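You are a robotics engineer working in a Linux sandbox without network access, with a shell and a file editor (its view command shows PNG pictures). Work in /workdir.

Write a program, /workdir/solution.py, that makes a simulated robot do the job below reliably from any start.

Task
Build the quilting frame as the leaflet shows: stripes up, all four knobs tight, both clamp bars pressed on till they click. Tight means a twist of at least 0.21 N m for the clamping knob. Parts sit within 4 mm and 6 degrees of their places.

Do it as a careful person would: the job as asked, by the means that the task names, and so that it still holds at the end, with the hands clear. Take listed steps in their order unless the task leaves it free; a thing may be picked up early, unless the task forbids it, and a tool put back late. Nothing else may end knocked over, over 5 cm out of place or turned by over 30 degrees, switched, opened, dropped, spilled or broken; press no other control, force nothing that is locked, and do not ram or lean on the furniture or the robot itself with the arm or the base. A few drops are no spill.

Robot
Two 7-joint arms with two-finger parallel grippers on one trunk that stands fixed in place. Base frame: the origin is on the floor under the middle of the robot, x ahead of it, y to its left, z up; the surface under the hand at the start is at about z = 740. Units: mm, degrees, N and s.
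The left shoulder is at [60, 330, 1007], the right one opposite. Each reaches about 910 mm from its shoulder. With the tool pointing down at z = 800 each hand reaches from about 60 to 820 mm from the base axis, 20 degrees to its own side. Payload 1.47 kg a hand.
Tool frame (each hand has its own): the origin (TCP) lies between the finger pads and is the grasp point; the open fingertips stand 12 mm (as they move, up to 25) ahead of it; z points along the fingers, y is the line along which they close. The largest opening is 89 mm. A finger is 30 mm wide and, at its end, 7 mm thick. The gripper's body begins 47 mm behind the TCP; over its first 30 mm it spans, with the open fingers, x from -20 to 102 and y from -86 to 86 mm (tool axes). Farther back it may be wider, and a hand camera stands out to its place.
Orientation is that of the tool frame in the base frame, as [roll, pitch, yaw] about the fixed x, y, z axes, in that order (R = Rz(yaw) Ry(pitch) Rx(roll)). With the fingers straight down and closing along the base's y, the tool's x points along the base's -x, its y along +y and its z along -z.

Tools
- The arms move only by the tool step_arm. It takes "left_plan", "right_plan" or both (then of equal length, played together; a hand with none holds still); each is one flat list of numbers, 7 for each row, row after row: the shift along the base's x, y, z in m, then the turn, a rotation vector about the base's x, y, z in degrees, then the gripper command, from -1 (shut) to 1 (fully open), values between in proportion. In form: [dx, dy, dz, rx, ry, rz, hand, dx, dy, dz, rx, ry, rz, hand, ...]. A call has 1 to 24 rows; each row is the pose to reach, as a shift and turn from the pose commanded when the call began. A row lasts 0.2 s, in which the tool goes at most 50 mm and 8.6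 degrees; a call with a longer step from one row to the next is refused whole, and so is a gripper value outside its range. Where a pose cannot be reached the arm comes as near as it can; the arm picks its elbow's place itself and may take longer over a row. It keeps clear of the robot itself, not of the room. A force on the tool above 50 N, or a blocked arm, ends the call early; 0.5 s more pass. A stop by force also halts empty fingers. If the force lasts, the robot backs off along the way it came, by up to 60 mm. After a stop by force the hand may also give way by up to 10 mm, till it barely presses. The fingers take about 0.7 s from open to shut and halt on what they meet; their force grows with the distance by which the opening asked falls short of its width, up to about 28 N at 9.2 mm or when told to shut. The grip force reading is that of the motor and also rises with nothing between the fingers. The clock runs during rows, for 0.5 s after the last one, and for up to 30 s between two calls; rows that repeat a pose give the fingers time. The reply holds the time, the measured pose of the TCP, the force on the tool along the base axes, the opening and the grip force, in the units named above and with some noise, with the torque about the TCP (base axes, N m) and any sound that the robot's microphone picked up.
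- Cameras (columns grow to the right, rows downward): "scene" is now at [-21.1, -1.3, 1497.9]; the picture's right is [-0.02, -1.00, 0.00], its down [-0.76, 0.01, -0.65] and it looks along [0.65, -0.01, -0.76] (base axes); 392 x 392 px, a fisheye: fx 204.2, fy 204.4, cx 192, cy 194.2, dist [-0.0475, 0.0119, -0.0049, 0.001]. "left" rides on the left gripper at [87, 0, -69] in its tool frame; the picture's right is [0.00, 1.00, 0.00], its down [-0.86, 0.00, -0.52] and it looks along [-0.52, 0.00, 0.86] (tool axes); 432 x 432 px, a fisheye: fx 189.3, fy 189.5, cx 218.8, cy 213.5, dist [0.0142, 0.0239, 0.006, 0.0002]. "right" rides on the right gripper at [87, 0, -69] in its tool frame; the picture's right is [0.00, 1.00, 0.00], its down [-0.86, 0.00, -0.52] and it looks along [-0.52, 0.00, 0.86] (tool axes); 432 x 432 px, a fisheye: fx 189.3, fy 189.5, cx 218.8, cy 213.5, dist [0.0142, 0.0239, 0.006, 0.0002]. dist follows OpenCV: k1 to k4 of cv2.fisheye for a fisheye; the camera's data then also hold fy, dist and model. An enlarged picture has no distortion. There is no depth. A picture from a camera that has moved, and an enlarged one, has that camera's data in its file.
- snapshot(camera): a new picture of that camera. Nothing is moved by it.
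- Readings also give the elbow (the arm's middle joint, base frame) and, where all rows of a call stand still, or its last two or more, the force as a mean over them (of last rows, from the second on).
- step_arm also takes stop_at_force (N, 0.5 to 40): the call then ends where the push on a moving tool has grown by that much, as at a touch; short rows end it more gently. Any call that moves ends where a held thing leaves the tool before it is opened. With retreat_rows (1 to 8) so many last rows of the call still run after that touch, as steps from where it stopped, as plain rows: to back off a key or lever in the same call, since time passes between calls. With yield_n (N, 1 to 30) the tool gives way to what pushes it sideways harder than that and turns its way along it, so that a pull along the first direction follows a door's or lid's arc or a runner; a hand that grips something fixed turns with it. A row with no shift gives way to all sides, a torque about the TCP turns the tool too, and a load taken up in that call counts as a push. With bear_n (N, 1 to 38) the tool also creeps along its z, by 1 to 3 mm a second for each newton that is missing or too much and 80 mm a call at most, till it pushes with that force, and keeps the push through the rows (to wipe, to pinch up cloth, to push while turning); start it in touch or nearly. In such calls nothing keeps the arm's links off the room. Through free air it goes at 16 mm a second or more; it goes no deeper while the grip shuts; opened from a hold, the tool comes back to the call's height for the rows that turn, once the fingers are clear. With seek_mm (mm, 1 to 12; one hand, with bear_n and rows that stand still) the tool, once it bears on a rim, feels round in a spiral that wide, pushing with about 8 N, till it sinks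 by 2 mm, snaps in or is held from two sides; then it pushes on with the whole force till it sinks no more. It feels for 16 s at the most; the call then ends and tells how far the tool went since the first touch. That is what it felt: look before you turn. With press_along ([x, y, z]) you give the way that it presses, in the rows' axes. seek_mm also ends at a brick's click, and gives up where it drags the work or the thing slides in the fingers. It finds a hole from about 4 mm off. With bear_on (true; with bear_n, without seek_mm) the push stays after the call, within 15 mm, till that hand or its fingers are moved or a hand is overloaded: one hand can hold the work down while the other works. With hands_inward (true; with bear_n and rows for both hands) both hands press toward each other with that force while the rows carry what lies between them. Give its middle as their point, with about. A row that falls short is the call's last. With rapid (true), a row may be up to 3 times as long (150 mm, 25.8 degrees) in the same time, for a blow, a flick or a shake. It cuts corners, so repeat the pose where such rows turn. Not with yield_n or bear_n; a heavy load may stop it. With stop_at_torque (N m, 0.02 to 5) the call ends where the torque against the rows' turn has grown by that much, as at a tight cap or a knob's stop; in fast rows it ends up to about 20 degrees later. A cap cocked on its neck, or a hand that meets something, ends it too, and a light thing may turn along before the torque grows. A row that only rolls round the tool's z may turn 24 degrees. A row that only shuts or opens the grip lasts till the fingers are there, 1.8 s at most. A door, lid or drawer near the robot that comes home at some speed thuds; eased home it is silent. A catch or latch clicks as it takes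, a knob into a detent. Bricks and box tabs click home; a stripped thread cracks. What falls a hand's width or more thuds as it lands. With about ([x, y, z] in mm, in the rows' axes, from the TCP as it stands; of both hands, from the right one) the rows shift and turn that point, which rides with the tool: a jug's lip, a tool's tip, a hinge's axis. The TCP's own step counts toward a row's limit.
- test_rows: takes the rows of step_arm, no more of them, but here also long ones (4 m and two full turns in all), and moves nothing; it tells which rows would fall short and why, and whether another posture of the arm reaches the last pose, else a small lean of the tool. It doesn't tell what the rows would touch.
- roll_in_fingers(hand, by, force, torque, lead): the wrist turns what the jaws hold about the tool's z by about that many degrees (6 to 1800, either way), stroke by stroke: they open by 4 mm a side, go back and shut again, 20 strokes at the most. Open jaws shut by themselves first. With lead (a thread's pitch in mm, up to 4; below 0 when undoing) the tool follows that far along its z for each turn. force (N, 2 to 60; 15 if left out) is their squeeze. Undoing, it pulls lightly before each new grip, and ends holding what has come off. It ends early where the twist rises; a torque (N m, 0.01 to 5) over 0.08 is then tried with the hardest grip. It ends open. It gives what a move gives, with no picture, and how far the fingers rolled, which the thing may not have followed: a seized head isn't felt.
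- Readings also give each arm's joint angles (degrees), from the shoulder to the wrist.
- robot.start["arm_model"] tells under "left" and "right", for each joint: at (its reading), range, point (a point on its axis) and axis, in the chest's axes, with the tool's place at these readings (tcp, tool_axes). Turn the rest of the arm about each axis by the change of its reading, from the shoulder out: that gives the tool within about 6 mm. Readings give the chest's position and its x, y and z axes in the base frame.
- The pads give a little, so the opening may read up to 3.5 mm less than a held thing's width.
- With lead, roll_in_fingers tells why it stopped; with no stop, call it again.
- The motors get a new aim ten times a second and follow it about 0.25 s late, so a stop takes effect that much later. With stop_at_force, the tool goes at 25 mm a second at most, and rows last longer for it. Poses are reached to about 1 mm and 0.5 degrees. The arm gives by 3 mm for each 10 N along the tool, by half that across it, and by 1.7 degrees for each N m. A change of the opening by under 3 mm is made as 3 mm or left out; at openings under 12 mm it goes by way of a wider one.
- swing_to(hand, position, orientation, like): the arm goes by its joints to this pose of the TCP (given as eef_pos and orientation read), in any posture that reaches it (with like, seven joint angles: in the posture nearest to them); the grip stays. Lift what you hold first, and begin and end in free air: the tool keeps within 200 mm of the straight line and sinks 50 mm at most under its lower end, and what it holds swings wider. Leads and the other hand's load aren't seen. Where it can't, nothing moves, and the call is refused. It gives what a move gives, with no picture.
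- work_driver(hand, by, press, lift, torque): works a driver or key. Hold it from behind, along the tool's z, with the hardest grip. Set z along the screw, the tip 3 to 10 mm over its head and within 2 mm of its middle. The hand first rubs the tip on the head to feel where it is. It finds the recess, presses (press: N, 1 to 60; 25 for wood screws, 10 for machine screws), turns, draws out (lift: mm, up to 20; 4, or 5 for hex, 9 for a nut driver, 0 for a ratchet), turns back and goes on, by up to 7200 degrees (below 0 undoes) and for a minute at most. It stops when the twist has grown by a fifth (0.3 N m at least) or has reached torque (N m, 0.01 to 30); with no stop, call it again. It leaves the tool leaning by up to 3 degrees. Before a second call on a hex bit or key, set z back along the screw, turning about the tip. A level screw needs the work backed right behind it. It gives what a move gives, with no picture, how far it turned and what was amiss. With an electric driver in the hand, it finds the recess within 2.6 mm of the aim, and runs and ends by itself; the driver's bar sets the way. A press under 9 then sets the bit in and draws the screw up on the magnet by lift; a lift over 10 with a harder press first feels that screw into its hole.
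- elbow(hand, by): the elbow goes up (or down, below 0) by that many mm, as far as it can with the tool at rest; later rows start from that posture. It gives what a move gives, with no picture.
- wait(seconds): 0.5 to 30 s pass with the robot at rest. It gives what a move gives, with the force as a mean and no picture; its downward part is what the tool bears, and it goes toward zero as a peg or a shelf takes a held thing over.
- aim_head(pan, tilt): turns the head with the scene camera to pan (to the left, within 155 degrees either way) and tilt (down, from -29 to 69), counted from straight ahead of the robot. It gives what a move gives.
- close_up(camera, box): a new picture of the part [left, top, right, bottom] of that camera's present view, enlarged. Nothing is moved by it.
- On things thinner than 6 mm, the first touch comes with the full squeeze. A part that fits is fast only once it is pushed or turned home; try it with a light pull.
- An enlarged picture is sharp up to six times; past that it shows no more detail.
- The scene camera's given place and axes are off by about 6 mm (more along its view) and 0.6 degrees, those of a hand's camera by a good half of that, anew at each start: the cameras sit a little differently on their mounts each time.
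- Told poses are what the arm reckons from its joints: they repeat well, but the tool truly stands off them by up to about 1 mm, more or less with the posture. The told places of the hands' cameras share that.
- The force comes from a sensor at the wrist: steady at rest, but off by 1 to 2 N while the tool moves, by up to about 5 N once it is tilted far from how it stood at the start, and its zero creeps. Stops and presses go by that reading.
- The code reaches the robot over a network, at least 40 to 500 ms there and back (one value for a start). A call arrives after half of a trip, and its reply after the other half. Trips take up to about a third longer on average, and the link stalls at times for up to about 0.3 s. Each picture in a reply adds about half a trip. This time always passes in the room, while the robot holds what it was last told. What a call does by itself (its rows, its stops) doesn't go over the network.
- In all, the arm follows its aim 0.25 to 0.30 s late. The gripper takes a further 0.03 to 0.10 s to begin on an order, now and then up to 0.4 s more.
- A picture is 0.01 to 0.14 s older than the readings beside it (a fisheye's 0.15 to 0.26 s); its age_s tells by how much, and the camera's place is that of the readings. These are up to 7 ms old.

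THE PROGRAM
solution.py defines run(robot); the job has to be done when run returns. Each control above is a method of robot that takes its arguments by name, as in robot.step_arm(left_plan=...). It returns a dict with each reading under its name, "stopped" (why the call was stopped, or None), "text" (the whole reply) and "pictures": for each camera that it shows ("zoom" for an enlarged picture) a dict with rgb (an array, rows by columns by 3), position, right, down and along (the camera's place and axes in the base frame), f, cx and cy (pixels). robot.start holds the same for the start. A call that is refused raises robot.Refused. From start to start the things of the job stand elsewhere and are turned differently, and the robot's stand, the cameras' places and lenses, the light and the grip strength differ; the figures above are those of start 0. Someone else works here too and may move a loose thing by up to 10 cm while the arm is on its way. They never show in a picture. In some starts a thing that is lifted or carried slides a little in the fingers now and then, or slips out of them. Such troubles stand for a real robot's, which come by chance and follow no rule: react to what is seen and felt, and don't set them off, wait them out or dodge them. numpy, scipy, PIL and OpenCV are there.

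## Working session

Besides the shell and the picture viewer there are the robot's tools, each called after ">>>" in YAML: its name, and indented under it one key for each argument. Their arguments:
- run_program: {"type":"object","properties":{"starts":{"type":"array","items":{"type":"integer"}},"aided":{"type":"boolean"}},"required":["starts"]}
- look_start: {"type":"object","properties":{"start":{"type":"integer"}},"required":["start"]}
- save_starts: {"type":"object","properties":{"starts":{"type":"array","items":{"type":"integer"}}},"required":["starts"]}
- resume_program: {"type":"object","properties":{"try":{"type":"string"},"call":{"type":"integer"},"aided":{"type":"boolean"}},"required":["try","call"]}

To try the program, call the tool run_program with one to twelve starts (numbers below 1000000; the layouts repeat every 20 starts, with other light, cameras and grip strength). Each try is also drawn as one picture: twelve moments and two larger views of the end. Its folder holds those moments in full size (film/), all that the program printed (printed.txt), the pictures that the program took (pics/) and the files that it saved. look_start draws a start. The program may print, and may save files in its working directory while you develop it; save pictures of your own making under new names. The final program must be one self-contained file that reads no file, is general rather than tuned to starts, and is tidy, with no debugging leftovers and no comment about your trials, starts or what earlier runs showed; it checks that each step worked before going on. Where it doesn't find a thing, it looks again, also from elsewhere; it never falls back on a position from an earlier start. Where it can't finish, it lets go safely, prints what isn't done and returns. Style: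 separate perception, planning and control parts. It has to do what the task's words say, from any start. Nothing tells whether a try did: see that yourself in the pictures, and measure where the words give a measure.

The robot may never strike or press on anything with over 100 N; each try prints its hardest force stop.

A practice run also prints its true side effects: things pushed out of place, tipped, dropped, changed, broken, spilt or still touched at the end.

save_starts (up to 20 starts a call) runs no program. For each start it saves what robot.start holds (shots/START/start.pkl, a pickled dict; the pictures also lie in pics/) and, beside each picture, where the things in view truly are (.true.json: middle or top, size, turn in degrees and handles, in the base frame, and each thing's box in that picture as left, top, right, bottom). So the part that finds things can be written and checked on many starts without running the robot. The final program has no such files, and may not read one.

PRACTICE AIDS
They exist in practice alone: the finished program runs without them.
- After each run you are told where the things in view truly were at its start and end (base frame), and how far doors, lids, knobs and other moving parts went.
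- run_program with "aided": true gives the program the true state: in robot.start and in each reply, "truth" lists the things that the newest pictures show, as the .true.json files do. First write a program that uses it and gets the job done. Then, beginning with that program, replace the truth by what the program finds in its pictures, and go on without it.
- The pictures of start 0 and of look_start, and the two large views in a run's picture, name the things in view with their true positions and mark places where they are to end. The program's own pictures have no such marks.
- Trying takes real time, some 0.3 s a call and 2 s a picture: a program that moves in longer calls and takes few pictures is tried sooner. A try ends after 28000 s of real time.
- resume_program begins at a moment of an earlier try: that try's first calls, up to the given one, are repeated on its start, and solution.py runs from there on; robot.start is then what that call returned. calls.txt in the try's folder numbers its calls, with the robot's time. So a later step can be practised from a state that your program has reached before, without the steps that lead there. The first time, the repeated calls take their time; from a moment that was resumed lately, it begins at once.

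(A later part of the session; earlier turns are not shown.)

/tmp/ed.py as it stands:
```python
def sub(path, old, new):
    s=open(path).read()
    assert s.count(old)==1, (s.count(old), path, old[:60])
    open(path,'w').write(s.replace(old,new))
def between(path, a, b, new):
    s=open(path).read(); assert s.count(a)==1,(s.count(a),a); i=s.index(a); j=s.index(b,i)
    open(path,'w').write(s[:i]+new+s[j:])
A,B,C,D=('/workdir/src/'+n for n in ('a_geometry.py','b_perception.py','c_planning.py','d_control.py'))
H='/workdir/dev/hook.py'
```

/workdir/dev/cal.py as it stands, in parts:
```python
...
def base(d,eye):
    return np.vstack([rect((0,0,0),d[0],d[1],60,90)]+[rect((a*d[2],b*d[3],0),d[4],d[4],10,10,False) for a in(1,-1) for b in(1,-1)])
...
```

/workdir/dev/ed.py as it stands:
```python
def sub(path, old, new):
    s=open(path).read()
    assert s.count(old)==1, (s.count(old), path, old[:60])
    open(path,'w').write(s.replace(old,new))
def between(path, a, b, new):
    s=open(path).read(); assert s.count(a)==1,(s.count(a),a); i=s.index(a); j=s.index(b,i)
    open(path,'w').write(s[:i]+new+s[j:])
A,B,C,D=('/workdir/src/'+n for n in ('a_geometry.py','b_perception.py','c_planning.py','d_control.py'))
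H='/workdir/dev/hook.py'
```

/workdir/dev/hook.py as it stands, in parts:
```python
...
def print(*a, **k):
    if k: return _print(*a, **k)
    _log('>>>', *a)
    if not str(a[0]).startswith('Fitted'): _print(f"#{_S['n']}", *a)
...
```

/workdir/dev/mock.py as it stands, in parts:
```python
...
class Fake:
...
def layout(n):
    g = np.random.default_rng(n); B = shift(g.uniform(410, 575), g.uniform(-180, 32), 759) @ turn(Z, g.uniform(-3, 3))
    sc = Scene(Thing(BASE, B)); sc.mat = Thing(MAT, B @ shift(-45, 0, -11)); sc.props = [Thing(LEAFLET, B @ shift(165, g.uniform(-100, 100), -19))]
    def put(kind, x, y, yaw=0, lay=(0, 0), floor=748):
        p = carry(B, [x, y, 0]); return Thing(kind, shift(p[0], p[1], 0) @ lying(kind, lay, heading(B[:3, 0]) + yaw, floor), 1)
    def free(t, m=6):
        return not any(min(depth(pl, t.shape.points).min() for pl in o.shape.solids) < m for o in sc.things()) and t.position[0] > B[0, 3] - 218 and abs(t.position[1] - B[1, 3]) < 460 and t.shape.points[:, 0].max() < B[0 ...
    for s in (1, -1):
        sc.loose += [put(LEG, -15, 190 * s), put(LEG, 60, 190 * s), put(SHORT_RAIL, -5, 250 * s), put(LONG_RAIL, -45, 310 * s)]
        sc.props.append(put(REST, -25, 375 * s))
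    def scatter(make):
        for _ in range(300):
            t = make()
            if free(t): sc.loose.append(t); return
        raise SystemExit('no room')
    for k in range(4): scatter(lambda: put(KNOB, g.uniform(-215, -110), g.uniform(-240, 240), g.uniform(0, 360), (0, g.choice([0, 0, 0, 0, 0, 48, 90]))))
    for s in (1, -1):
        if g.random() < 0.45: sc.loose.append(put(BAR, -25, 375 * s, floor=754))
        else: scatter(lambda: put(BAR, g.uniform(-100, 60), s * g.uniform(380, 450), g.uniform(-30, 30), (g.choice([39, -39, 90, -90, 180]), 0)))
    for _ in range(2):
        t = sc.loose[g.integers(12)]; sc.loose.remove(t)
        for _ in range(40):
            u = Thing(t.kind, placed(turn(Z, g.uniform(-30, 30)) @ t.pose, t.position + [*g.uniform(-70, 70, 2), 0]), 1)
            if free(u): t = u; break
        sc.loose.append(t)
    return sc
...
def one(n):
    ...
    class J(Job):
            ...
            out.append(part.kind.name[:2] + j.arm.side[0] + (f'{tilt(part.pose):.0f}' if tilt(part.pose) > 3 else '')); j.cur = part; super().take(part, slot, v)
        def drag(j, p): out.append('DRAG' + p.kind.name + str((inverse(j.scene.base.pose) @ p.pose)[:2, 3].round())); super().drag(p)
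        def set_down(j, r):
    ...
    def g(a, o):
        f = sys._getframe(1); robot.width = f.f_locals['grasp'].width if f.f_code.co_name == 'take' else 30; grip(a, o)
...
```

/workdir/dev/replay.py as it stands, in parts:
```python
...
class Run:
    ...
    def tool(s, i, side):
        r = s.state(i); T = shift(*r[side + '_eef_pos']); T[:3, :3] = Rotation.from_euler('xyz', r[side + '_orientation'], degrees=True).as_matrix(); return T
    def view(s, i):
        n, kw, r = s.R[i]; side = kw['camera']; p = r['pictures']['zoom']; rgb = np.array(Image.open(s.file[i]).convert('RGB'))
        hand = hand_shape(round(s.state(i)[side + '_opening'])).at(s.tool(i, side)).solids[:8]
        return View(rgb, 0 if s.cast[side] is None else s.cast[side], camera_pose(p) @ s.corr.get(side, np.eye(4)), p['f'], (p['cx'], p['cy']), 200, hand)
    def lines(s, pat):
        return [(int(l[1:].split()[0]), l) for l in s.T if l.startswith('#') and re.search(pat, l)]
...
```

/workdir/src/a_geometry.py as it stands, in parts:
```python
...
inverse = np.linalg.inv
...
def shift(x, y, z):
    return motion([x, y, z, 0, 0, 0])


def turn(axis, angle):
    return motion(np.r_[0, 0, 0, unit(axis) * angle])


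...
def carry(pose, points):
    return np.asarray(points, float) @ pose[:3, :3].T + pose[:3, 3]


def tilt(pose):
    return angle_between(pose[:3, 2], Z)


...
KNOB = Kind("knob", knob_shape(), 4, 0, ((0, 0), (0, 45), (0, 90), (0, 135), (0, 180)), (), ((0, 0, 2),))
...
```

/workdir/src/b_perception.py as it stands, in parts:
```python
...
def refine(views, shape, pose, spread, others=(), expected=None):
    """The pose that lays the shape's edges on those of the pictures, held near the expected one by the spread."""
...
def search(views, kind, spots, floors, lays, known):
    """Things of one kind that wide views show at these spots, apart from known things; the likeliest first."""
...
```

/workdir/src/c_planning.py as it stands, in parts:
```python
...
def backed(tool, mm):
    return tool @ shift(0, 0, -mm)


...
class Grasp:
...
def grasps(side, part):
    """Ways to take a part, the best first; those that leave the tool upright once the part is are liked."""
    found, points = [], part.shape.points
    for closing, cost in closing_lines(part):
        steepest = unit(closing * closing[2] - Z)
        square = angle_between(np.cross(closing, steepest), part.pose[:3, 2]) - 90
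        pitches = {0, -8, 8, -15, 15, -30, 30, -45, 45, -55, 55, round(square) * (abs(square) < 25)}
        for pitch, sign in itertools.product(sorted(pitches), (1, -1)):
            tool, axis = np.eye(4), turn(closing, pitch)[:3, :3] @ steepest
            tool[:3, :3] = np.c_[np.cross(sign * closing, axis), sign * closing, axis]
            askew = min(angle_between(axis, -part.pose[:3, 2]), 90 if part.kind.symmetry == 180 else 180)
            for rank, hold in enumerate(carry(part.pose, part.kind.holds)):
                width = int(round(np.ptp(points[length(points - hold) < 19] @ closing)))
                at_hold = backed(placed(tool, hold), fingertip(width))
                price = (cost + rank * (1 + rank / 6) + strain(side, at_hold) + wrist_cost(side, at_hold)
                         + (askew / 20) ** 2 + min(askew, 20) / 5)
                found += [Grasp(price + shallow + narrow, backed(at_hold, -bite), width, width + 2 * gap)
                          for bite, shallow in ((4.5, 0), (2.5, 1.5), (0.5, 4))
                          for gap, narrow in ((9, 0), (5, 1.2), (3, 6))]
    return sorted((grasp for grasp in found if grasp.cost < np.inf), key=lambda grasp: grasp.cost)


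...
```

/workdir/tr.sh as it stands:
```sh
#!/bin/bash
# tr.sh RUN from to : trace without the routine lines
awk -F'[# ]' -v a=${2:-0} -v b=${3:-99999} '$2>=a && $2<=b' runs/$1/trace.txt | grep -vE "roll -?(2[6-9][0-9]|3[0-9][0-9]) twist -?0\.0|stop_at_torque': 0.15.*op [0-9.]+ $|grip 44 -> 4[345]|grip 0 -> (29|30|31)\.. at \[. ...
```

```bash
cd /workdir/dev; python3 - <<'E'
s=open('mock.py').read()
s=s.replace("B = shift(g.uniform(410, 575), g.uniform(-180, 32), 759) @ turn(Z, g.uniform(-3, 3))","B = shift(g.uniform(410, 575 if n < 1000 else 445), g.uniform(-180, 32 if n < 1000 else -90), 759) @ turn(Z, g.uniform(-3, 3))")
s=s.replace("g.uniform(-215, -110), g.uniform(-240, 240), g.uniform(0, 360), (0, g.choice([0, 0, 0, 0, 0, 48, 90]))))","g.uniform(-215, -110), g.uniform(-240, 240 if n < 1000 or k else -80), g.uniform(0, 360), (0, g.choice([0, 0, 0, 0, 0, 48, 90] if n < 1000 or k else [0, 48, 90]))))")
s=s.replace("""    def put(kind, x, y, yaw=0, lay=(0, 0), floor=748):
""","""    def put(kind, x, y, yaw=0, lay=(0, 0), floor=748):
        floor = 740 if x < -208 else floor
""")
s=s.replace("out.append('DRAG' + p.kind.name + str((inverse(j.scene.base.pose) @ p.pose)[:2, 3].round()))","out.append('DRAG' + p.kind.name + str((inverse(j.scene.base.pose) @ p.pose)[:2, 3].round()) + str(round(tilt(p.pose))))")
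s=s.replace("[:420]","[:260]")
open('mock.py','w').write(s)
E
export OMP_NUM_THREADS=1 OPENBLAS_NUM_THREADS=1; timeout 570 python3 mock.py 1000 1040 > /tmp/mock1.txt; cut -c1-330 /tmp/mock1.txt | grep -E "False|DRAG|!|SHORT"; grep -c True /tmp/mock1.txt
```

```text
1002 False base [ 423. -148.] elbow room 213 swings 37 89s: ~ ~ ~ ~ knr90 v10 ~ !Setback: the right hand has no way to take a knob. DRAGknob[-212. -239.]0 !Setback: the right hand can't get at a knob. DRAGknob[-212. -239.]0 !Setback: the right hand can't get at a knob. DRAGknob[-212. -239.]0 !Setback: the right hand ca 
1009 False base [ 412. -151.] elbow room 278 swings 45 67s: ~ ~ ~ ~ !Setback: the right hand has no way to take a knob. ~ ~ knl90 v40 knr48 v10 !Setback: the right hand has no way to take a knob. ~ ~ !Setback: a pose is out of reach. DRAGknob[-128. -143.]0 !Setback: the right hand can't get at a knob. ~ ~ !Setback: a p 
1010 True base [ 413. -132.] elbow room 260 swings 22 12s: ~ ~ ~ !Setback: the right hand has no way to take a knob. ~ knl48 ~ ~ v0 ~ 
1011 True base [ 420. -129.] elbow room 294 swings 35 16s: ~ ~ knr90 v50 knr48 v0 knl48 v10 knr48 v40 knl48 v0 !Setback: the right hand has no way to take a knob. v0 ~ clr39 v0T 
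1014 True base [ 425. -127.] elbow room 231 swings 21 12s: ~ ~ v0 ~ cll180 v90T clr90 ~ v0T SHORT[['set_down', 'set_down', 'move'] [ 68.  91.   3.  17. -66. 144.  32.]]
1015 False base [ 423. -125.] elbow room 326 swings 38 89s: ~ ~ !Setback: the right hand has no way to take a knob. DRAGknob[-212. -217.]0 !Setback: the left hand can't get at a knob. DRAGknob[-212. -217.]0 !Setback: the right hand can't get at a knob. ~ DRAGknob[-212. -217.]0 !Setback: the left hand can't get at a kno 
1021 True base [ 423. -173.] elbow room 185 swings 17 12s: ~ knr90 v60 knr48 v0 v0 !Setback: the right hand has no way to take a knob. ~ cll39 ~ 
1026 True base [ 416. -126.] elbow room 187 swings 27 18s: ~ ~ knl90 v0 !Setback: the right hand has no way to take a knob. knl90 ~ v50 knr48 v10 clr90 v0T cll39 v0T 
1028 True base [ 439. -145.] elbow room 261 swings 21 12s: ~ ~ ~ knr48 v30 knr48 v10 v0 !Setback: the right hand has no way to take a knob. ~ ~ ~ 
1030 False base [ 418. -178.] elbow room 296 swings 32 90s: ~ ~ knl48 v10 v0 v0 !Setback: the right hand has no way to take a knob. DRAGknob[-214. -217.]0 !Setback: the right hand can't get at a knob. DRAGknob[-214. -217.]0 !Setback: the right hand can't get at a knob. DRAGknob[-214. -217.]0 !Setback: the right hand ca 
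1034 True base [ 444. -166.] elbow room 281 swings 25 12s: ~ ~ knr90 v40 knr48 v10 ~ v0 ~ ~ cll180 v90T clr90 v0T SHORT[['set_down', 'set_down', 'move'] [ 57.  85.  21.  29. -77. 146.  40.]]
1035 True base [ 421. -146.] elbow room 266 swings 31 16s: ~ ~ ~ ~ knr90 ~ v30 knr48 v10 knr48 v40 knr48 v10 !Setback: the right hand has no way to take a knob. v0 ~ clr180 v90T clr90 v0T ~ 
1037 True base [ 421. -152.] elbow room 296 swings 27 14s: ~ ~ ~ ~ !Setback: the right hand has no way to take a knob. knr48 v30 knr48 v0 ~ knl48 v10 v0 clr39 v0T ~ cll180 v90T clr90 v0T 
1039 True base [ 440. -137.] elbow room 269 swings 27 14s: ~ ~ ~ ~ !Setback: the right hand has no way to take a knob. ~ knl48 v10 v0 clr39 v0T ~ cll90 v0T 
36
```

```bash
cd /workdir/dev; python3 - <<'E'
from ed import *
sub(C, '''                found += [Grasp(price + shallow + narrow, backed(at_hold, -bite), width, width + 2 * gap)
                          for bite, shallow in ((4.5, 0), (2.5, 1.5), (0.5, 4))
                          for gap, narrow in ((9, 0), (5, 1.2), (3, 6))]
''', '''                uphill = 9 * np.sign(tool[2, 0])
                bites = [(0, 4.5, 0), (0, 2.5, 1.5), (0, 0.5, 4)] + [(uphill, 3, 8), (uphill, 1, 10)] * (abs(pitch) > 5)
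                found += [Grasp(price + shallow + narrow, at_hold @ shift(aside, 0, bite), width, width + 2 * gap)
                          for aside, bite, shallow in bites for gap, narrow in ((9, 0), (5, 1.2), (3, 6))]
''')
E
export OMP_NUM_THREADS=1 OPENBLAS_NUM_THREADS=1;  python3 s13b.py | cut -c1-300 | grep -v "'at'" | head -20; timeout 500 python3 mock.py 1002 1009 1015 1030 1010 1021 1035 > /tmp/mock1.txt; cut -c1-330 /tmp/mock1.txt
```

```text
left 510 47 [(47, array([  3.,  15.,   0., -13.])), (58, array([  -2.,    8.,    0., -163.])), (105, array([-15.,  -1.,   0.,  92.])), (109, array([-30.,  -1.,   0.,  92.])), (111, array([-15.,  -1.,   0., -88.])), (117, array([-15.,  -1.,   0., -88.]))]
   50 [ 206. -275.  778.   -2.    8.    0. -163.] 45 [252. -91. 785.  37.  -1.   0. 102.] True True
   50 [ 206. -275.  778.   -2.    8.    0. -163.] 45 [249. -83. 785.  -1. -37.   0.  12.] True True
   47 [ 218. -275.  778.    3.   15.    0.  -13.] 54 [250. -74. 784. -32. -13.   0.  99.] True False
   47 [ 218. -275.  778.    3.   15.    0.  -13.] 54 [245. -77. 784. -21. -27.   0. 129.] True False
   99 [ 212. -267.  778.  -15.   -1.    0.   92.] 53 [ 249.  -80.  786.  -15.  -15.    0. -147.] True True
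   99 [ 212. -267.  778.  -15.   -1.    0.   92.] 53 [257. -93. 786.  20.   6.   0.   3.] True True
   103 [ 212. -270.  778.  -30.   -1.    0.   92.] 54 [ 254.  -75.  785.  -12.  -23.    0. -140.] True True
   103 [ 212. -270.  778.  -30.   -1.    0.   92.] 54 [247. -91. 785.  26.   1.   0. -20.] True True
   105 [ 212. -267.  778.  -15.   -1.    0.  -88.] 52 [247. -87. 786.   6. -20.   0.  93.] False False
   105 [ 212. -267.  778.  -15.   -1.    0.  -88.] 53 [249. -91. 786.  15. -15.   0. 123.] False False
   106 [ 212. -270.  778.  -30.   -1.    0.  -88.] 53 [246. -81. 785.  14. -21.   0. 100.] True True
   106 [ 212. -270.  778.  -30.   -1.    0.  -88.] 53 [249. -77. 785.   1. -26.   0.  70.] True True
right 330 6 [(110, array([-45.,  -2.,   0.,  92.]))]
   110 [ 212. -263.  778.  -45.   -2.    0.   92.] 54 [ 254.  -74.  786.  -21.  -25.    0. -162.] True True
   110 [ 212. -263.  778.  -45.   -2.    0.   92.] 55 [ 249.   -1.  786.   -6.  -32.    0. -132.] True True
   114 [ 211. -259.  776.  -55.   -2.    0.   92.] 64 [ 254.  -76.  787.  -15.  -24.    0. -157.] True True
   114 [ 211. -259.  776.  -55.   -2.    0.   92.] 64 [ 250.   -3.  787.   -1.  -28.    0. -127.] True True
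left 1.9256915494644011 [[array([ 291., -144.,  883., -178.]), array([ 295., -243.,  883., -178.])], [array([ 293., -193.,  883., -178.]), array([ 296., -293.,  883., -178.])], [array([ 295., -243.,  883.,    2.]), array([ 291., -144.,  883.,    2.])], [array([ 296., -293.,  883.,    2.]), array([ 2
right 3.062499999999996 [[array([ 293., -193.,  883., -178.]), array([ 296., -293.,  883., -178.])], [array([ 291., -144.,  883., -178.]), array([ 295., -243.,  883., -178.])], [array([ 295., -243.,  883., -178.]), array([ 298., -343.,  883., -178.])], [array([ 295., -243.,  903.,  -88.]), array([ 3
1002 True base [ 423. -148.] elbow room 213 swings 22 11s: ~ ~ ~ ~ knr90 v10 ~ v0 ~ 
1009 True base [ 412. -151.] elbow room 275 swings 33 16s: ~ ~ ~ ~ !Setback: the right hand has no way to take a knob. ~ ~ knl90 v40 knr48 v10 v0 ~ clr180 v90T clr90 v0T ~ cll90 v0T 
1015 True base [ 423. -125.] elbow room 304 swings 26 12s: ~ ~ v0 clr90 v0T ~ cll39 v0T 
1030 True base [ 418. -178.] elbow room 297 swings 19 12s: ~ ~ knl48 v10 v0 v0 v0 clr180 v90T clr90 v0T ~ 
1010 True base [ 413. -132.] elbow room 260 swings 22 12s: ~ ~ ~ !Setback: the right hand has no way to take a knob. ~ knl48 ~ ~ v0 ~ 
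1021 True base [ 423. -173.] elbow room 185 swings 17 12s: ~ knr90 v60 knr48 v0 v0 v0 ~ cll39 ~ 
1035 True base [ 421. -146.] elbow room 230 swings 31 21s: ~ ~ ~ ~ knr90 ~ v30 knr48 v10 knr48 v40 knr48 v10 ~ ~ v0 v0 ~ clr180 v90T clr90 v0T ~ 
```

```bash
cd /workdir; ./tr.sh 019_start10 96 135 210; echo; ./tr.sh 019_start11 60 95 210
```

```text
#96 t142 fit_frame 0.99 moved [ 0.3 -0.2 0.2] base at [562.6 -46.7 759. ] tilt 0.0 err [-0.4 -1.7 0. ] tt 0 
#96 t142 support sight_seat 0.99
#97 t142 fit_held 0.99 moved [ 0.2 0.5 -0. ] [-0.1 -0.3 0.1] leg at [ 488.6 -212.1 847.1] tilt 0.4 err [-2.4 -2.1 -0.9] tt 2 
#100 t146 feel4 [495.3, -160.0, 836.7] F [0.4, -0.5, 0.7] T [0.07, 0.07, 0.0] op 20.0 STOP8 FORCE
#101 t146 fit_held 0.99 moved [ 0.2 0. -0. ] [0.1 0.2 0.1] leg at [ 492. -162.2 822.9] tilt 0.3 err [-2. -2.2 -2.1] tt 2 
#101 t146 rise 14.5 
#102 t148 insert False (0, 0) 
#103 t148 choose_release cost 0 lean 2 slot True at [ 494.8 -160. 822.2] open 38 
#106 t150 fit_frame 1.00 moved [-0.3 -0.5 0. ] base at [562.9 -46.2 759. ] tilt 0.0 err [-0.1 -1.2 0. ] tt 0 
#106 t150 support sight_seat 1.00
#107 t150 fit_held 0.95 moved [-0.3 -0.2 -0. ] [ 0. -0. 0.1] leg at [ 487.8 -212.1 846.1] tilt 0.2 err [-3.2 -2.1 -1.9] tt 2 
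#110 t156 feel4 [494.8, -159.7, 835.8] F [-0.1, -0.1, 0.4] T [-0.06, 0.06, 0.01] op 20.0 STOP8 FORCE
#111 t156 fit_held 0.99 moved [0.3 0.1 0. ] [-0.2 0.2 0.1] leg at [ 491.5 -161.9 822.1] tilt 0.2 err [-2.5 -1.9 -1.9] tt 2 
#111 t156 rise 13.7 
#111 t156 rise 13.7 
#112 t157 feel6 [494.7, -159.8, 835.7] F [0.0, -0.3, 0.3] T [-0.02, 0.09, 0.01] op 20.0 STOP3 FORCE
#112 t157 insert True (0, 0) 
#113 t158 grip 38 -> 38.0 at [ 494.8 -159.7 835.7] lean 2 j7 22.6 
#113 t158 rise 13.6 
#113 t158 rise 13.6 
#117 t165 feel4 [492.0, -161.9, 893.6] F [0.6, 0.3, 0.8] T [-0.05, 0.08, 0.0] op 0.0 
#117 t165 >>> Setback: the fingertips did not meet the leg.
#123 t173 fit_frame 0.87 moved [-1.1 0. -0.1] base at [564. -46.2 759. ] tilt 0.0 err [ 1. -1.2 0. ] tt 0 
#123 t173 rise 1.0 
#123 t173 sits True leg [-72. 115.] score 0.75 
#123 t173 inspect done 
#123 t173 next_task ===== right leg [ 491.3 -161.9 821.5] -> [ 72. 115.] 
#130 t184 pin_down 0.97 leg at [ 491.9 -162.4 808.1] tilt 0.3 err [-0.1 -2.4 0.1] tt 0 
#130 t184 fit_resting leg at [ 491.9 -162.4 808.1] tilt 0.3 err [-0.1 -2.4 0.1] tt 0 
#130 t184 rise -0.3 
#132 t185 fit_frame 0.98 moved [ 0.5 0.5 -0.1] base at [563.5 -46.7 759. ] tilt 0.0 err [ 0.5 -1.7 0. ] tt 0 
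#132 t185 rise -1.7 
#132 t185 sits True leg [ 72. 115.] score 0.98 
#132 t185 confirm >>> Fitted leg 
#132 t185 next_task ===== left leg [623.6 144.7 800.1] -> [ -72. -115.] 
#135 t190 swing [-31.3 -26.2 -1.1 123.4 -0.4 82.6 0.3] at [ 349.5 -515.7 1080.4] 
#135 t190 withdraw park 

#60 t110 support take 0.97
#60 t110 fit_resting leg at [ 481.7 -272.1 802.5] tilt 0.0 err [-0.3 -2.1 0.5] tt 0 
#61 t116 feel4 [481.6, -272.2, 814.5] F [0.2, 0.1, -0.5] T [-0.01, 0.04, -0.01] op 38.0 
#62 t117 grip 0 -> 20.0 at [ 481.6 -272.2 814.5] lean 0 j7 5.6 
#64 t118 fit_held 0.98 moved [-3.2 2.3 1.4] [1. 2.1 2.6] leg at [ 479.4 -274.4 830.6] tilt 2.3 err [-2.6 -2.4 -1.4] tt 1 
#65 t118 choose_release cost 0 lean 2 slot True at [ 494.6 -193. 821.7] open 38 
#68 t121 fit_frame 1.00 moved [0.8 1.1 0.1] base at [414.1 -84.7 759. ] tilt 0.0 err [-0.9 -2.7 0. ] tt 0 
#68 t121 support sight_seat 1.00
#69 t121 fit_held 0.97 moved [ 0.2 0.1 -0. ] [-0.2 -0.1 -0.1] leg at [ 495.6 -245.4 847. ] tilt 0.2 err [-3.4 -2.4 -1. ] tt 2 
#72 t126 feel4 [492.9, -194.1, 835.1] F [-0.3, 0.0, -1.0] T [-0.02, 0.05, -0.01] op 20.0 STOP9 FORCE
#73 t126 fit_held 0.97 moved [-0.1 -0.4 0. ] [0.1 0.2 0. ] leg at [ 489.8 -196.5 821.9] tilt 0.4 err [-3.2 -2.5 -1.1] tt 2 
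#73 t126 rise 13.5 
#73 t126 rise 13.5 
#74 t128 feel6 [492.9, -194.0, 835.1] F [0.0, 0.1, -0.4] T [-0.06, 0.1, -0.01] op 20.0 STOP3 FORCE
#74 t128 insert True (0, 0) 
#75 t129 grip 38 -> 38.0 at [ 492.9 -194. 835.1] lean 2 j7 13.5 
#75 t129 rise 13.5 
#75 t129 rise 13.5 
#79 t135 feel4 [490.9, -196.5, 893.7] F [0.2, 0.2, -0.9] T [-0.02, 0.04, -0.01] op 0.0 
#79 t135 >>> Setback: the fingertips did not meet the leg.
#85 t144 fit_frame 0.91 moved [-0.9 -1.2 -0.1] base at [415. -83.5 759. ] tilt 0.0 err [-0. -1.5 0. ] tt 0 
#85 t144 inspect done 
#85 t144 next_task ===== right leg [ 489.7 -196.5 821.4] -> [-72. 115.] 
#92 t154 pin_down 0.96 leg at [ 490.8 -197. 808.4] tilt 0.2 err [-0.2 -2. 0.4] tt 0 
#92 t154 fit_resting leg at [ 490.8 -197. 808.4] tilt 0.2 err [-0.2 -2. 0.4] tt 0 
#92 t154 rise -0.0 
#94 t156 fit_frame 1.00 moved [0.6 1. 0. ] base at [414.4 -84.5 759. ] tilt 0.0 err [-0.6 -2.5 0. ] tt 0 
#94 t156 rise -1.2 
#94 t156 sits True leg [-72. 115.] score 0.94 
#94 t156 confirm >>> Fitted leg 
#94 t156 next_task ===== right leg [ 407.3 -273.6 801.1] -> [ 72. 115.] 
```

```bash
cd /workdir; ./tr.sh 019_start11 545 660 190 | grep -v "roll 4 \|sits True"; cat runs/019_start11/printed.txt runs/019_start10/printed.txt
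```

```text
#545 t790 grip 0 -> 30.4 at [270.2 -2.2 778.3] lean 15 j7 -68.1 
#547 t792 fit_held 0.94 moved [ 0.3 -0.6 0. ] [-0.1 0.3 0. ] knob at [274.8 -4.2 787.2] tilt 0.3 err [ 0.8 -1.2 0.2] tt 0 
#548 t792 choose_release cost 21 lean 15 slot False at [239.3 -10.1 779.7] open 48 
#551 t797 fit_held 0.97 moved [-0.9 0.7 -0. ] [ 0. 0.1 -0. ] knob at [241.6 -15.7 773.8] tilt 0.2 err [ 0.6 -1.7 0.8] tt 0 
#552 t800 feel2.5 [239.5, -10.0, 778.4] F [-0.6, -1.0, -1.7] T [0.1, -0.1, 0.02] op 30.4 STOP10 FORCE
#553 t801 grip 48 -> 47.6 at [239.5 -10. 778.4] lean 15 j7 -27.5 
#554 t803 next_task ===== right knob [242.1 -15.4 757. ] -> [-72. 115.] 
#558 t810 swing [ 17.3 -23.5 0.4 121.4 0.3 82.1 -0.4] at [ 400.2 -220.1 1079.9] 
#558 t810 withdraw use 
#564 t817 pin_down 0.91 knob at [241.8 -16.2 757.3] tilt 3.0 err [ 0.8 -2.2 1.3] tt 0 
#564 t817 fit_resting knob at [241.9 -16.2 756.6] tilt 0.0 err [ 0.9 -2.2 0.6] tt 0 
#568 t821 support take 0.90
#568 t821 fit_resting knob at [241.9 -16.4 756.6] tilt 0.0 err [ 0.9 -2.4 0.6] tt 0 
#569 t824 feel4 [241.8, -16.0, 779.4] F [-0.4, -0.6, -1.1] T [0.08, -0.07, -0.02] op 47.6 
#570 t825 grip 0 -> 30.0 at [241.8 -16. 779.5] lean 0 j7 1.9 
#572 t827 fit_held 0.97 moved [-0.6 1.1 -0. ] [ 0.2 -0.5 -0. ] knob at [242.2 -17.4 786.9] tilt 0.5 err [ 0.2 -2.4 -0.1] tt 0 
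#573 t827 choose_release cost 0 lean 0 slot True at [ 488.2 -196.6 884.3] open 48 
#576 t832 fit_frame 0.96 moved [-1. 0.9 0.8] base at [415.4 -83.7 759. ] tilt 0.0 err [ 0.4 -1.7 0. ] tt 0 
#576 t832 support sight_seat 0.90
#577 t832 fit_held 0.96 moved [-1. -1.2 -0.1] [-0.1 -1. 0. ] knob at [ 465.4 -240.8 893.5] tilt 1.0 err [ 2.4 -1.8 -1.5] tt 1 
#580 t838 weigh 0.50 
#581 t840 feel4 [490.9, -194.9, 892.8] F [-0.6, -0.5, -0.6] T [0.07, -0.08, -0.02] op 30.0 STOP8 FORCE
#582 t840 fit_held 0.97 moved [ 0.1 -0.6 -0. ] [-0.1 -0.4 0. ] knob at [ 491.6 -196.1 870.1] tilt 0.6 err [ 2.6 -2.1 -1.9] tt 1 
#582 t840 rise 8.5 
#583 t846 tq0.2 [491.6, -196.7, 892.7] F [-1.4, -0.9, 2.3] T [0.06, 0.03, -0.03] op 30.0 
#584 t849 tq0.2 [490.5, -195.5, 892.8] F [-0.5, 0.5, 1.5] T [0.08, -0.06, -0.01] op 30.0 
#584 t849 insert True (0, 0) 
#585 t850 grip 48 -> 48.0 at [ 490.4 -196.2 892. ] lean 2 j7 161.5 
#588 t856 grip 0 -> 7.6 at [ 492. -195.7 883.3] lean 0 j7 -159.4 
#589 t857 >>> Setback: the fingers did not close on the knob.
#594 t861 fit_frame 0.84 moved [ 0.7 -0.1 -0.1] base at [414.7 -83.7 759. ] tilt 0.0 err [-0.3 -1.7 0. ] tt 0 
#594 t861 rise 2.7 
#594 t861 rise -0.4 
#594 t861 rise 1.2 
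#594 t861 inspect done 
#594 t861 next_task ===== right knob [ 491.8 -195.5 870. ] -> [-72. 115.] 
#601 t871 pin_down 0.90 knob at [ 448. -207.6 849.8] tilt 178.5 err [-0. -1.6 -0.2] tt 180 
#601 t871 fit_resting knob at [ 448. -207.6 849.8] tilt 178.3 err [-0. -1.6 -0.2] tt 180 
#605 t878 support take 1.00
#605 t878 fit_resting knob at [ 447.1 -207.8 848.8] tilt 177.3 err [-0.9 -1.8 -1.2] tt 180 
#606 t881 feel4 [434.1, -199.7, 863.2] F [-0.8, -1.9, -3.2] T [0.03, -0.38, 0.2] op 47.2 
#607 t882 grip 0 -> 31.2 at [ 435.2 -195.2 866.4] lean 45 j7 99.1 
#609 t884 fit_held 0.35 moved [-0.3 2.1 -0. ] [-0.1 0.1 0.1] knob at [ 446.8 -209.8 875.2] tilt 177.0 err [-1.2 -1.8 -0.8] tt 180 
#609 t884 >>> Setback: the knob can't be made out in the fingers.
#611 t886 choose_release cost 117 lean 43 slot False at [232.6 -25.8 781.5] open 48 
#615 t894 fit_held 0.72 moved [-0.9 0.3 -0. ] [-0. 0.2 0. ] knob at [243.7 -41.5 780.7] tilt 90.3 err [ 1.7 -2.5 0.7] tt 92 
#616 t897 feel2.5 [232.8, -26.0, 780.6] F [-0.1, -2.8, -3.1] T [-0.03, -0.25, 0.15] op 30.0 STOP10 FORCE
#617 t898 grip 48 -> 48.0 at [232.8 -26. 780.6] lean 43 j7 -5.6 
#622 t904 fit_frame 0.84 moved [ 0.1 1.7 -0.8] base at [414.6 -85.3 759. ] tilt 0.0 err [-0.4 -1.3 0. ] tt 0 
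#622 t904 rise 1.2 
#622 t904 rise -0.5 
#622 t904 rise 0.8 
#622 t904 inspect done 
#622 t904 next_task ===== right knob [242.7 -40.5 764.1] -> [-72. 115.] 
#623 t904 test: right hand would fall short: row 17, 18, 19, 20, 21, 22, 23, 24 (row 17: joint 1, 2, 7 at its end (1 is at the shoulder); short by 2.0 mm and 57.0 degrees; another posture of
#627 t914 swing [ 17.4 -23.3 0.4 121.1 0.1 82.2 -0.2] at [ 400.5 -220.2 1080.2] 
#627 t914 withdraw way 
#633 t921 pin_down 0.96 knob at [241.8 -42.8 764.1] tilt 90.8 err [ 0.8 -2.8 0.1] tt 90 
#633 t921 fit_resting knob at [241.8 -42.8 764.2] tilt 90.8 err [ 0.8 -2.8 0.2] tt 90 
#638 t931 support take 0.96
#638 t931 fit_resting knob at [242.1 -42.6 764.2] tilt 91.0 err [ 1.1 -2.6 0.2] tt 90 
#639 t934 feel4 [244.6, -47.7, 783.8] F [-0.6, 0.5, 0.4] T [-0.08, -0.1, -0.03] op 36.0 
#640 t935 grip 0 -> 30.4 at [244.6 -47.7 783.9] lean 15 j7 -99.1 
#642 t937 fit_held 0.99 moved [ 0.7 -0.1 -0. ] [-0. 0.8 0.1] knob at [241.7 -41.7 794.3] tilt 91.8 err [ 1.7 -2.7 1.3] tt 90 
#643 t937 choose_release cost 64 lean 37 slot False at [238.7 -30.2 780.7] open 48 
#646 t942 fit_held 0.99 moved [0.6 0. 0.1] [-0. -0.8 0. ] knob at [242.3 -41.1 779.2] tilt 39.4 err [ 0.3 -1.1 3.2] tt 38 
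#647 t944 feel2.5 [238.4, -30.5, 781.2] F [-0.8, -2.5, -3.0] T [-0.02, -0.17, 0.09] op 30.4 STOP9 FORCE
#648 t946 grip 48 -> 48.4 at [238.4 -30.4 781.2] lean 37 j7 -19.4 
#649 t947 next_task ===== right knob [241.5 -39.9 762.3] -> [-72. 115.] 
#655 t953 pin_down 0.93 knob at [239.7 -33.8 757.4] tilt 1.0 err [ 0.7 -1.8 1.4] tt 0 
#655 t953 fit_resting knob at [239.9 -34.1 756.6] tilt 0.0 err [ 0.9 -2.1 0.6] tt 0 
#659 t958 support take 0.92
#659 t958 fit_resting knob at [239.8 -34.2 756.6] tilt 0.0 err [ 0.8 -2.2 0.6] tt 0 
#660 t962 feel4 [240.1, -34.2, 779.5] F [-0.5, -0.1, -1.2] T [0.01, -0.08, -0.02] op 48.4 
#79 Setback: the fingertips did not meet the leg.
#208 Setback: the short rail has left the fingers.
#589 Setback: the fingers did not close on the knob.
#609 Setback: the knob can't be made out in the fingers.
#1030 The quilting frame is built.
#117 Setback: the fingertips did not meet the leg.
#947 The quilting frame is built.
```

```bash
cd /workdir; python3 - <<'E'
import re,glob
for d in sorted(glob.glob('runs/01[5-9]_start*')):
    try: T=open(d+'/trace.txt').read().split('\n')
    except: continue
    out=[]
    for i,l in enumerate(T):
        if ' rise ' in l and 'fit_held' in T[i-1] and 'knob' in T[i-1] and 'stop_at_force' in T[i-2]:
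            m=re.search(r'knob at \[(.*?)\] tilt (\S+)(?: err \[(.*?)\])?',T[i-1])
            z=float(m[1].split()[2]); e=[float(x) for x in m[3].split()] if m[3] else None
            z0=float(re.search(r'\[[^\]]*, ([\d.]+)\] F',T[i-2])[1])
            rest=T[i+1:i+9]
            tq=[re.search(r'\[[^\]]*, ([\d.]+)\] F \[[^\]]*, (\S+)\] T',x) for x in rest if "torque': 0.2}" in x]
            w=[x.split('weigh')[1].strip() for x in T[i-5:i+4] if ' weigh ' in x]
            c=[x.split('caught')[1].strip() for x in rest if 'has_caught' in x]
            out.append(f"{l.split()[-1]}/{z-e[2]-861:.0f}" + (f" dz{float(tq[-1][1])-z0:.1f} F{tq[-1][2]}" if tq else '') + (f" w{w}{c}" if c else ''))
    print(d[5:],' | '.join(out))
E
```

```text
015_start0 7.8/8 dz-1.1 F-0.6 | 7.7/8 dz-1.0 F-0.6 | 8.0/8 dz-1.4 F-0.1 | 7.2/8 dz-0.6 F-0.6
015_start3 7.4/8 dz-0.9 F0.7 | 7.8/8 dz-1.0 F0.0 | 7.8/8 dz-1.2 F0.4 | 7.6/8 dz-0.8 F-0.5
016_start13 
016_start14 7.6/8 dz-0.7 F0.0 | 7.4/8 dz-1.2 F-0.7 | 7.4/8 dz-0.8 F-0.4 | 7.7/8 dz-1.1 F1.0
016_start17 7.3/8 dz-0.7 F-0.2 | 7.6/8 dz-0.8 F-0.1 | 8.0/8 dz-0.6 F0.3 | 7.7/8 dz-0.9 F0.4
016_start18 7.6/8 dz-1.4 F0.2 | 7.7/8 dz-0.8 F-0.2 | 7.8/8 dz-1.2 F0.4 | 7.7/8 dz-1.0 F-0.6
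016_start19 9.5/8
016_start4 7.5/8 dz-1.2 F1.0 | 7.4/8 dz-1.2 F1.0 | 7.5/8 dz-1.2 F-0.4 | 7.6/8 dz-1.2 F0.6
016_start5 7.5/8 dz-0.8 F-0.8 | 7.3/8 dz-0.8 F-0.3 | 7.6/8 dz-1.5 F-0.1 | 7.6/8 dz-0.7 F-0.2
016_start7 6.5/8 dz-1.1 F0.3 | 7.0/8 dz-1.0 F4.2 | 7.3/8 dz-1.0 F0.4 | 7.3/8 dz-1.1 F0.3
016_start8 7.9/8 dz-1.3 F-0.7 | 7.8/8 dz-1.2 F-0.1 | 7.4/8 dz-0.6 F-0.8 | 7.9/8 dz-0.8 F0.7
016_start9 7.7/8 dz-0.9 F0.2 | 7.8/8 dz-1.1 F0.1 | 8.0/8 dz-1.3 F-0.8 | 7.7/8 dz-1.1 F-0.3
019_start1 7.4/8 dz-0.7 F0.2 | 7.5/8 dz-1.0 F-0.7 | 7.2/8 dz-0.8 F-1.2
019_start10 7.5/8 dz-1.5 F0.1 | 7.5/8 dz-0.9 F0.1 | 7.6/8 dz-0.9 F-0.5 | 7.7/8 dz-1.3 F-0.5
019_start11 7.5/8 dz-1.1 F-1.3 | 7.6/8 dz-1.1 F0.2 | 8.5/11 dz0.0 F1.5 | 7.4/8 dz-1.2 F-1.5 | 7.5/8 dz-1.4 F0.0
019_start12 7.6/8 dz-1.0 F0.3 | 7.6/8 dz-1.2 F0.6 | 7.5/8 dz-1.3 F0.6 | 7.4/8 dz-0.8 F0.4
019_start13 7.7/8 dz-1.0 F-0.1 | 7.8/8 dz-0.8 F0.4 | 7.7/8 dz-1.0 F-0.7
019_start15 7.4/8 dz-0.9 F-0.1 | 7.3/8 dz-0.7 F-0.6 | 7.6/8 dz-1.1 F0.2 | 7.5/8 dz-1.0 F0.2
019_start16 7.6/8 dz-1.2 F-0.1 | 7.7/8 dz-1.0 F0.2 | 7.5/8 dz-1.0 F-0.5 | 7.6/8 dz-1.1 F-0.6
019_start19 11.6/11 w['-0.30', '-0.10']['False'] | 9.0/8 dz-0.6 F2.7 | 7.5/8 dz-0.7 F0.4 | 7.5/8 dz-0.7 F0.8 | 7.9/8 dz-0.7 F3.2
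019_start2 7.6/8 dz-1.1 F-0.6 | 7.8/8 dz-1.4 F-0.6 | 7.4/8 dz-0.9 F0.4 | 7.6/8 dz-0.9 F0.1
019_start5 7.3/8 dz-0.8 F-0.3 | 7.9/8 dz-1.2 F-0.3 | 7.6/8 dz-1.0 F-0.4 | 7.4/8 dz-1.2 F-0.3
019_start6 7.5/8 dz-0.8 F0.2 | 7.5/8 dz-0.7 F-0.5 | 7.7/8 dz-1.1 F-0.6 | 7.7/8 dz-0.8 F-0.4
019_start8 7.8/8 dz-1.4 F-0.6 | 7.7/8 dz-1.2 F-0.5 | 7.7/8 dz-1.6 F-0.4 | 7.4/8 dz-0.7 F-1.0
```

```bash
cd /workdir/dev; cat > kz.py <<'E'
from replay import *
import multiprocessing as mp
def one(name):
    R = Run(name); out = []
    for i, l in R.lines(r'fit_held .* knob at'):
        m = re.search(r'knob at \[(.*?)\] tilt (\S+) err \[(.*?)\]', l)
        if float(m[2]) > 5: continue
        j = i
        if R.R[j][0] != 'close_up': continue
        side = R.R[j][1]['camera']; tool = R.tool(j, side); v = [R.view(j)]
        c = np.array(m[1].split(), float); e = np.array(m[3].split(), float)
        p0 = shift(*c); fits = []
        for sz in (0.3, 4):
            sp = np.array([4, 4, sz, 1, 1, 1.]); p = refine(v, KNOB.shape, p0, sp); p = refine(v, KNOB.shape, p, sp, expected=p0)
            fits.append((inverse(tool) @ p)[:3, 3])
        tr = carry(inverse(tool), c - e); used = carry(inverse(tool), c)
        out.append(f"#{i} z{tool[2,3]:.0f} used {used[0]:.1f},{used[2]:.1f} free {fits[1][0]:.1f},{fits[1][2]:.1f} true {tr[0]:.1f},{tr[2]:.1f}")
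    return name + '\n  ' + '\n  '.join(out)
with mp.Pool(2) as p:
    for s in p.imap(one, ['019_start11', '019_start19', '019_start5']): print(s)
E
OMP_NUM_THREADS=1 OPENBLAS_NUM_THREADS=1 python3 kz.py
```

```text
019_start11
  #402 z810 used -1.8,22.3 free -1.5,22.2 true 0.9,22.5
  #407 z916 used 0.2,22.4 free 0.5,22.3 true 0.7,22.8
  #412 z891 used 0.0,22.4 free 0.6,22.0 true 0.1,22.4
  #471 z809 used 0.0,22.6 free 0.4,22.2 true 0.5,22.4
  #477 z916 used -0.2,22.6 free 0.6,21.8 true 1.1,22.6
  #482 z892 used 0.1,22.6 free 0.8,21.9 true 0.8,22.7
  #547 z809 used 0.8,22.3 free 0.7,22.4 true 1.9,22.2
  #551 z795 used -0.1,22.2 free -0.2,22.2 true 1.8,22.5
  #572 z810 used -0.8,22.8 free -0.4,22.3 true 1.1,22.7
  #577 z916 used -1.8,22.7 free -0.3,21.3 true 1.2,21.2
  #582 z893 used -1.7,22.7 free -0.4,21.5 true 1.7,20.8
  #663 z810 used -0.9,22.9 free -0.5,22.4 true 0.8,22.9
  #668 z916 used 0.2,22.9 free 1.2,22.0 true 1.9,22.3
  #673 z892 used 0.3,22.8 free 1.6,21.8 true 1.7,22.8
  #729 z810 used -0.3,22.9 free -0.5,23.0 true -0.2,22.8
  #735 z917 used -0.4,22.9 free 0.1,22.2 true -0.4,22.7
  #740 z892 used -0.3,22.9 free -0.1,22.6 true 0.1,22.9
019_start19
  #383 z915 used 2.0,22.4 free 1.0,23.5 true -0.6,24.4
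  #388 z896 used 1.6,22.5 free 0.7,23.5 true -0.4,23.9
  #396 z916 used 1.8,22.5 free 1.0,23.3 true -0.9,24.0
  #401 z893 used 2.0,22.5 free 1.0,23.7 true -0.8,24.5
  #467 z795 used -1.0,22.2 free 0.3,20.9 true -0.2,23.3
  #487 z810 used -0.4,22.4 free 0.3,21.6 true 1.0,22.6
  #492 z916 used 1.4,22.4 free 1.7,22.2 true 1.2,22.5
  #497 z891 used 1.0,22.4 free 1.4,21.8 true 0.1,22.4
  #553 z808 used -0.1,22.4 free -0.1,22.2 true -0.7,23.3
  #557 z795 used -0.8,22.4 free -0.8,22.4 true 0.1,23.0
  #577 z809 used 0.3,22.3 free 0.4,22.0 true 1.2,23.0
  #582 z916 used 1.7,22.3 free 2.2,21.7 true 1.6,22.6
  #587 z891 used 1.7,22.3 free 2.3,21.5 true 0.8,22.3
  #648 z809 used 0.2,22.3 free 0.5,22.0 true 1.2,22.1
  #654 z915 used 1.0,22.4 free 1.2,22.1 true 0.7,22.4
  #659 z892 used 1.2,22.4 free 1.5,22.1 true 0.7,22.8
019_start5
  #377 z809 used -1.0,22.6 free -0.4,21.7 true -1.0,22.1
  #382 z916 used -0.5,22.6 free -0.2,22.1 true -0.6,22.3
  #387 z891 used -1.0,22.6 free -0.6,21.8 true -1.3,22.4
  #447 z809 used -1.6,22.6 free -1.1,22.1 true -1.3,23.1
  #453 z916 used -1.6,22.5 free -1.0,22.1 true -0.7,23.0
  #458 z892 used -1.9,22.6 free -1.5,22.2 true -0.8,23.0
  #509 z809 used -0.0,22.6 free 0.4,22.1 true 2.2,22.1
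  #513 z795 used 0.2,22.5 free 0.9,21.7 true 2.1,22.6
  #530 z810 used 0.0,22.6 free 0.7,22.0 true 0.9,22.8
  #536 z916 used 0.0,22.6 free 0.5,22.1 true 1.5,23.0
  #541 z892 used 0.3,22.6 free 0.5,22.4 true 1.0,22.7
  #605 z809 used -1.7,22.7 free -0.3,21.2 true 0.1,22.4
  #611 z916 used -0.8,22.8 free -0.2,22.1 true -0.7,22.9
  #616 z892 used -1.0,22.7 free -0.1,21.6 true -0.8,22.7
```

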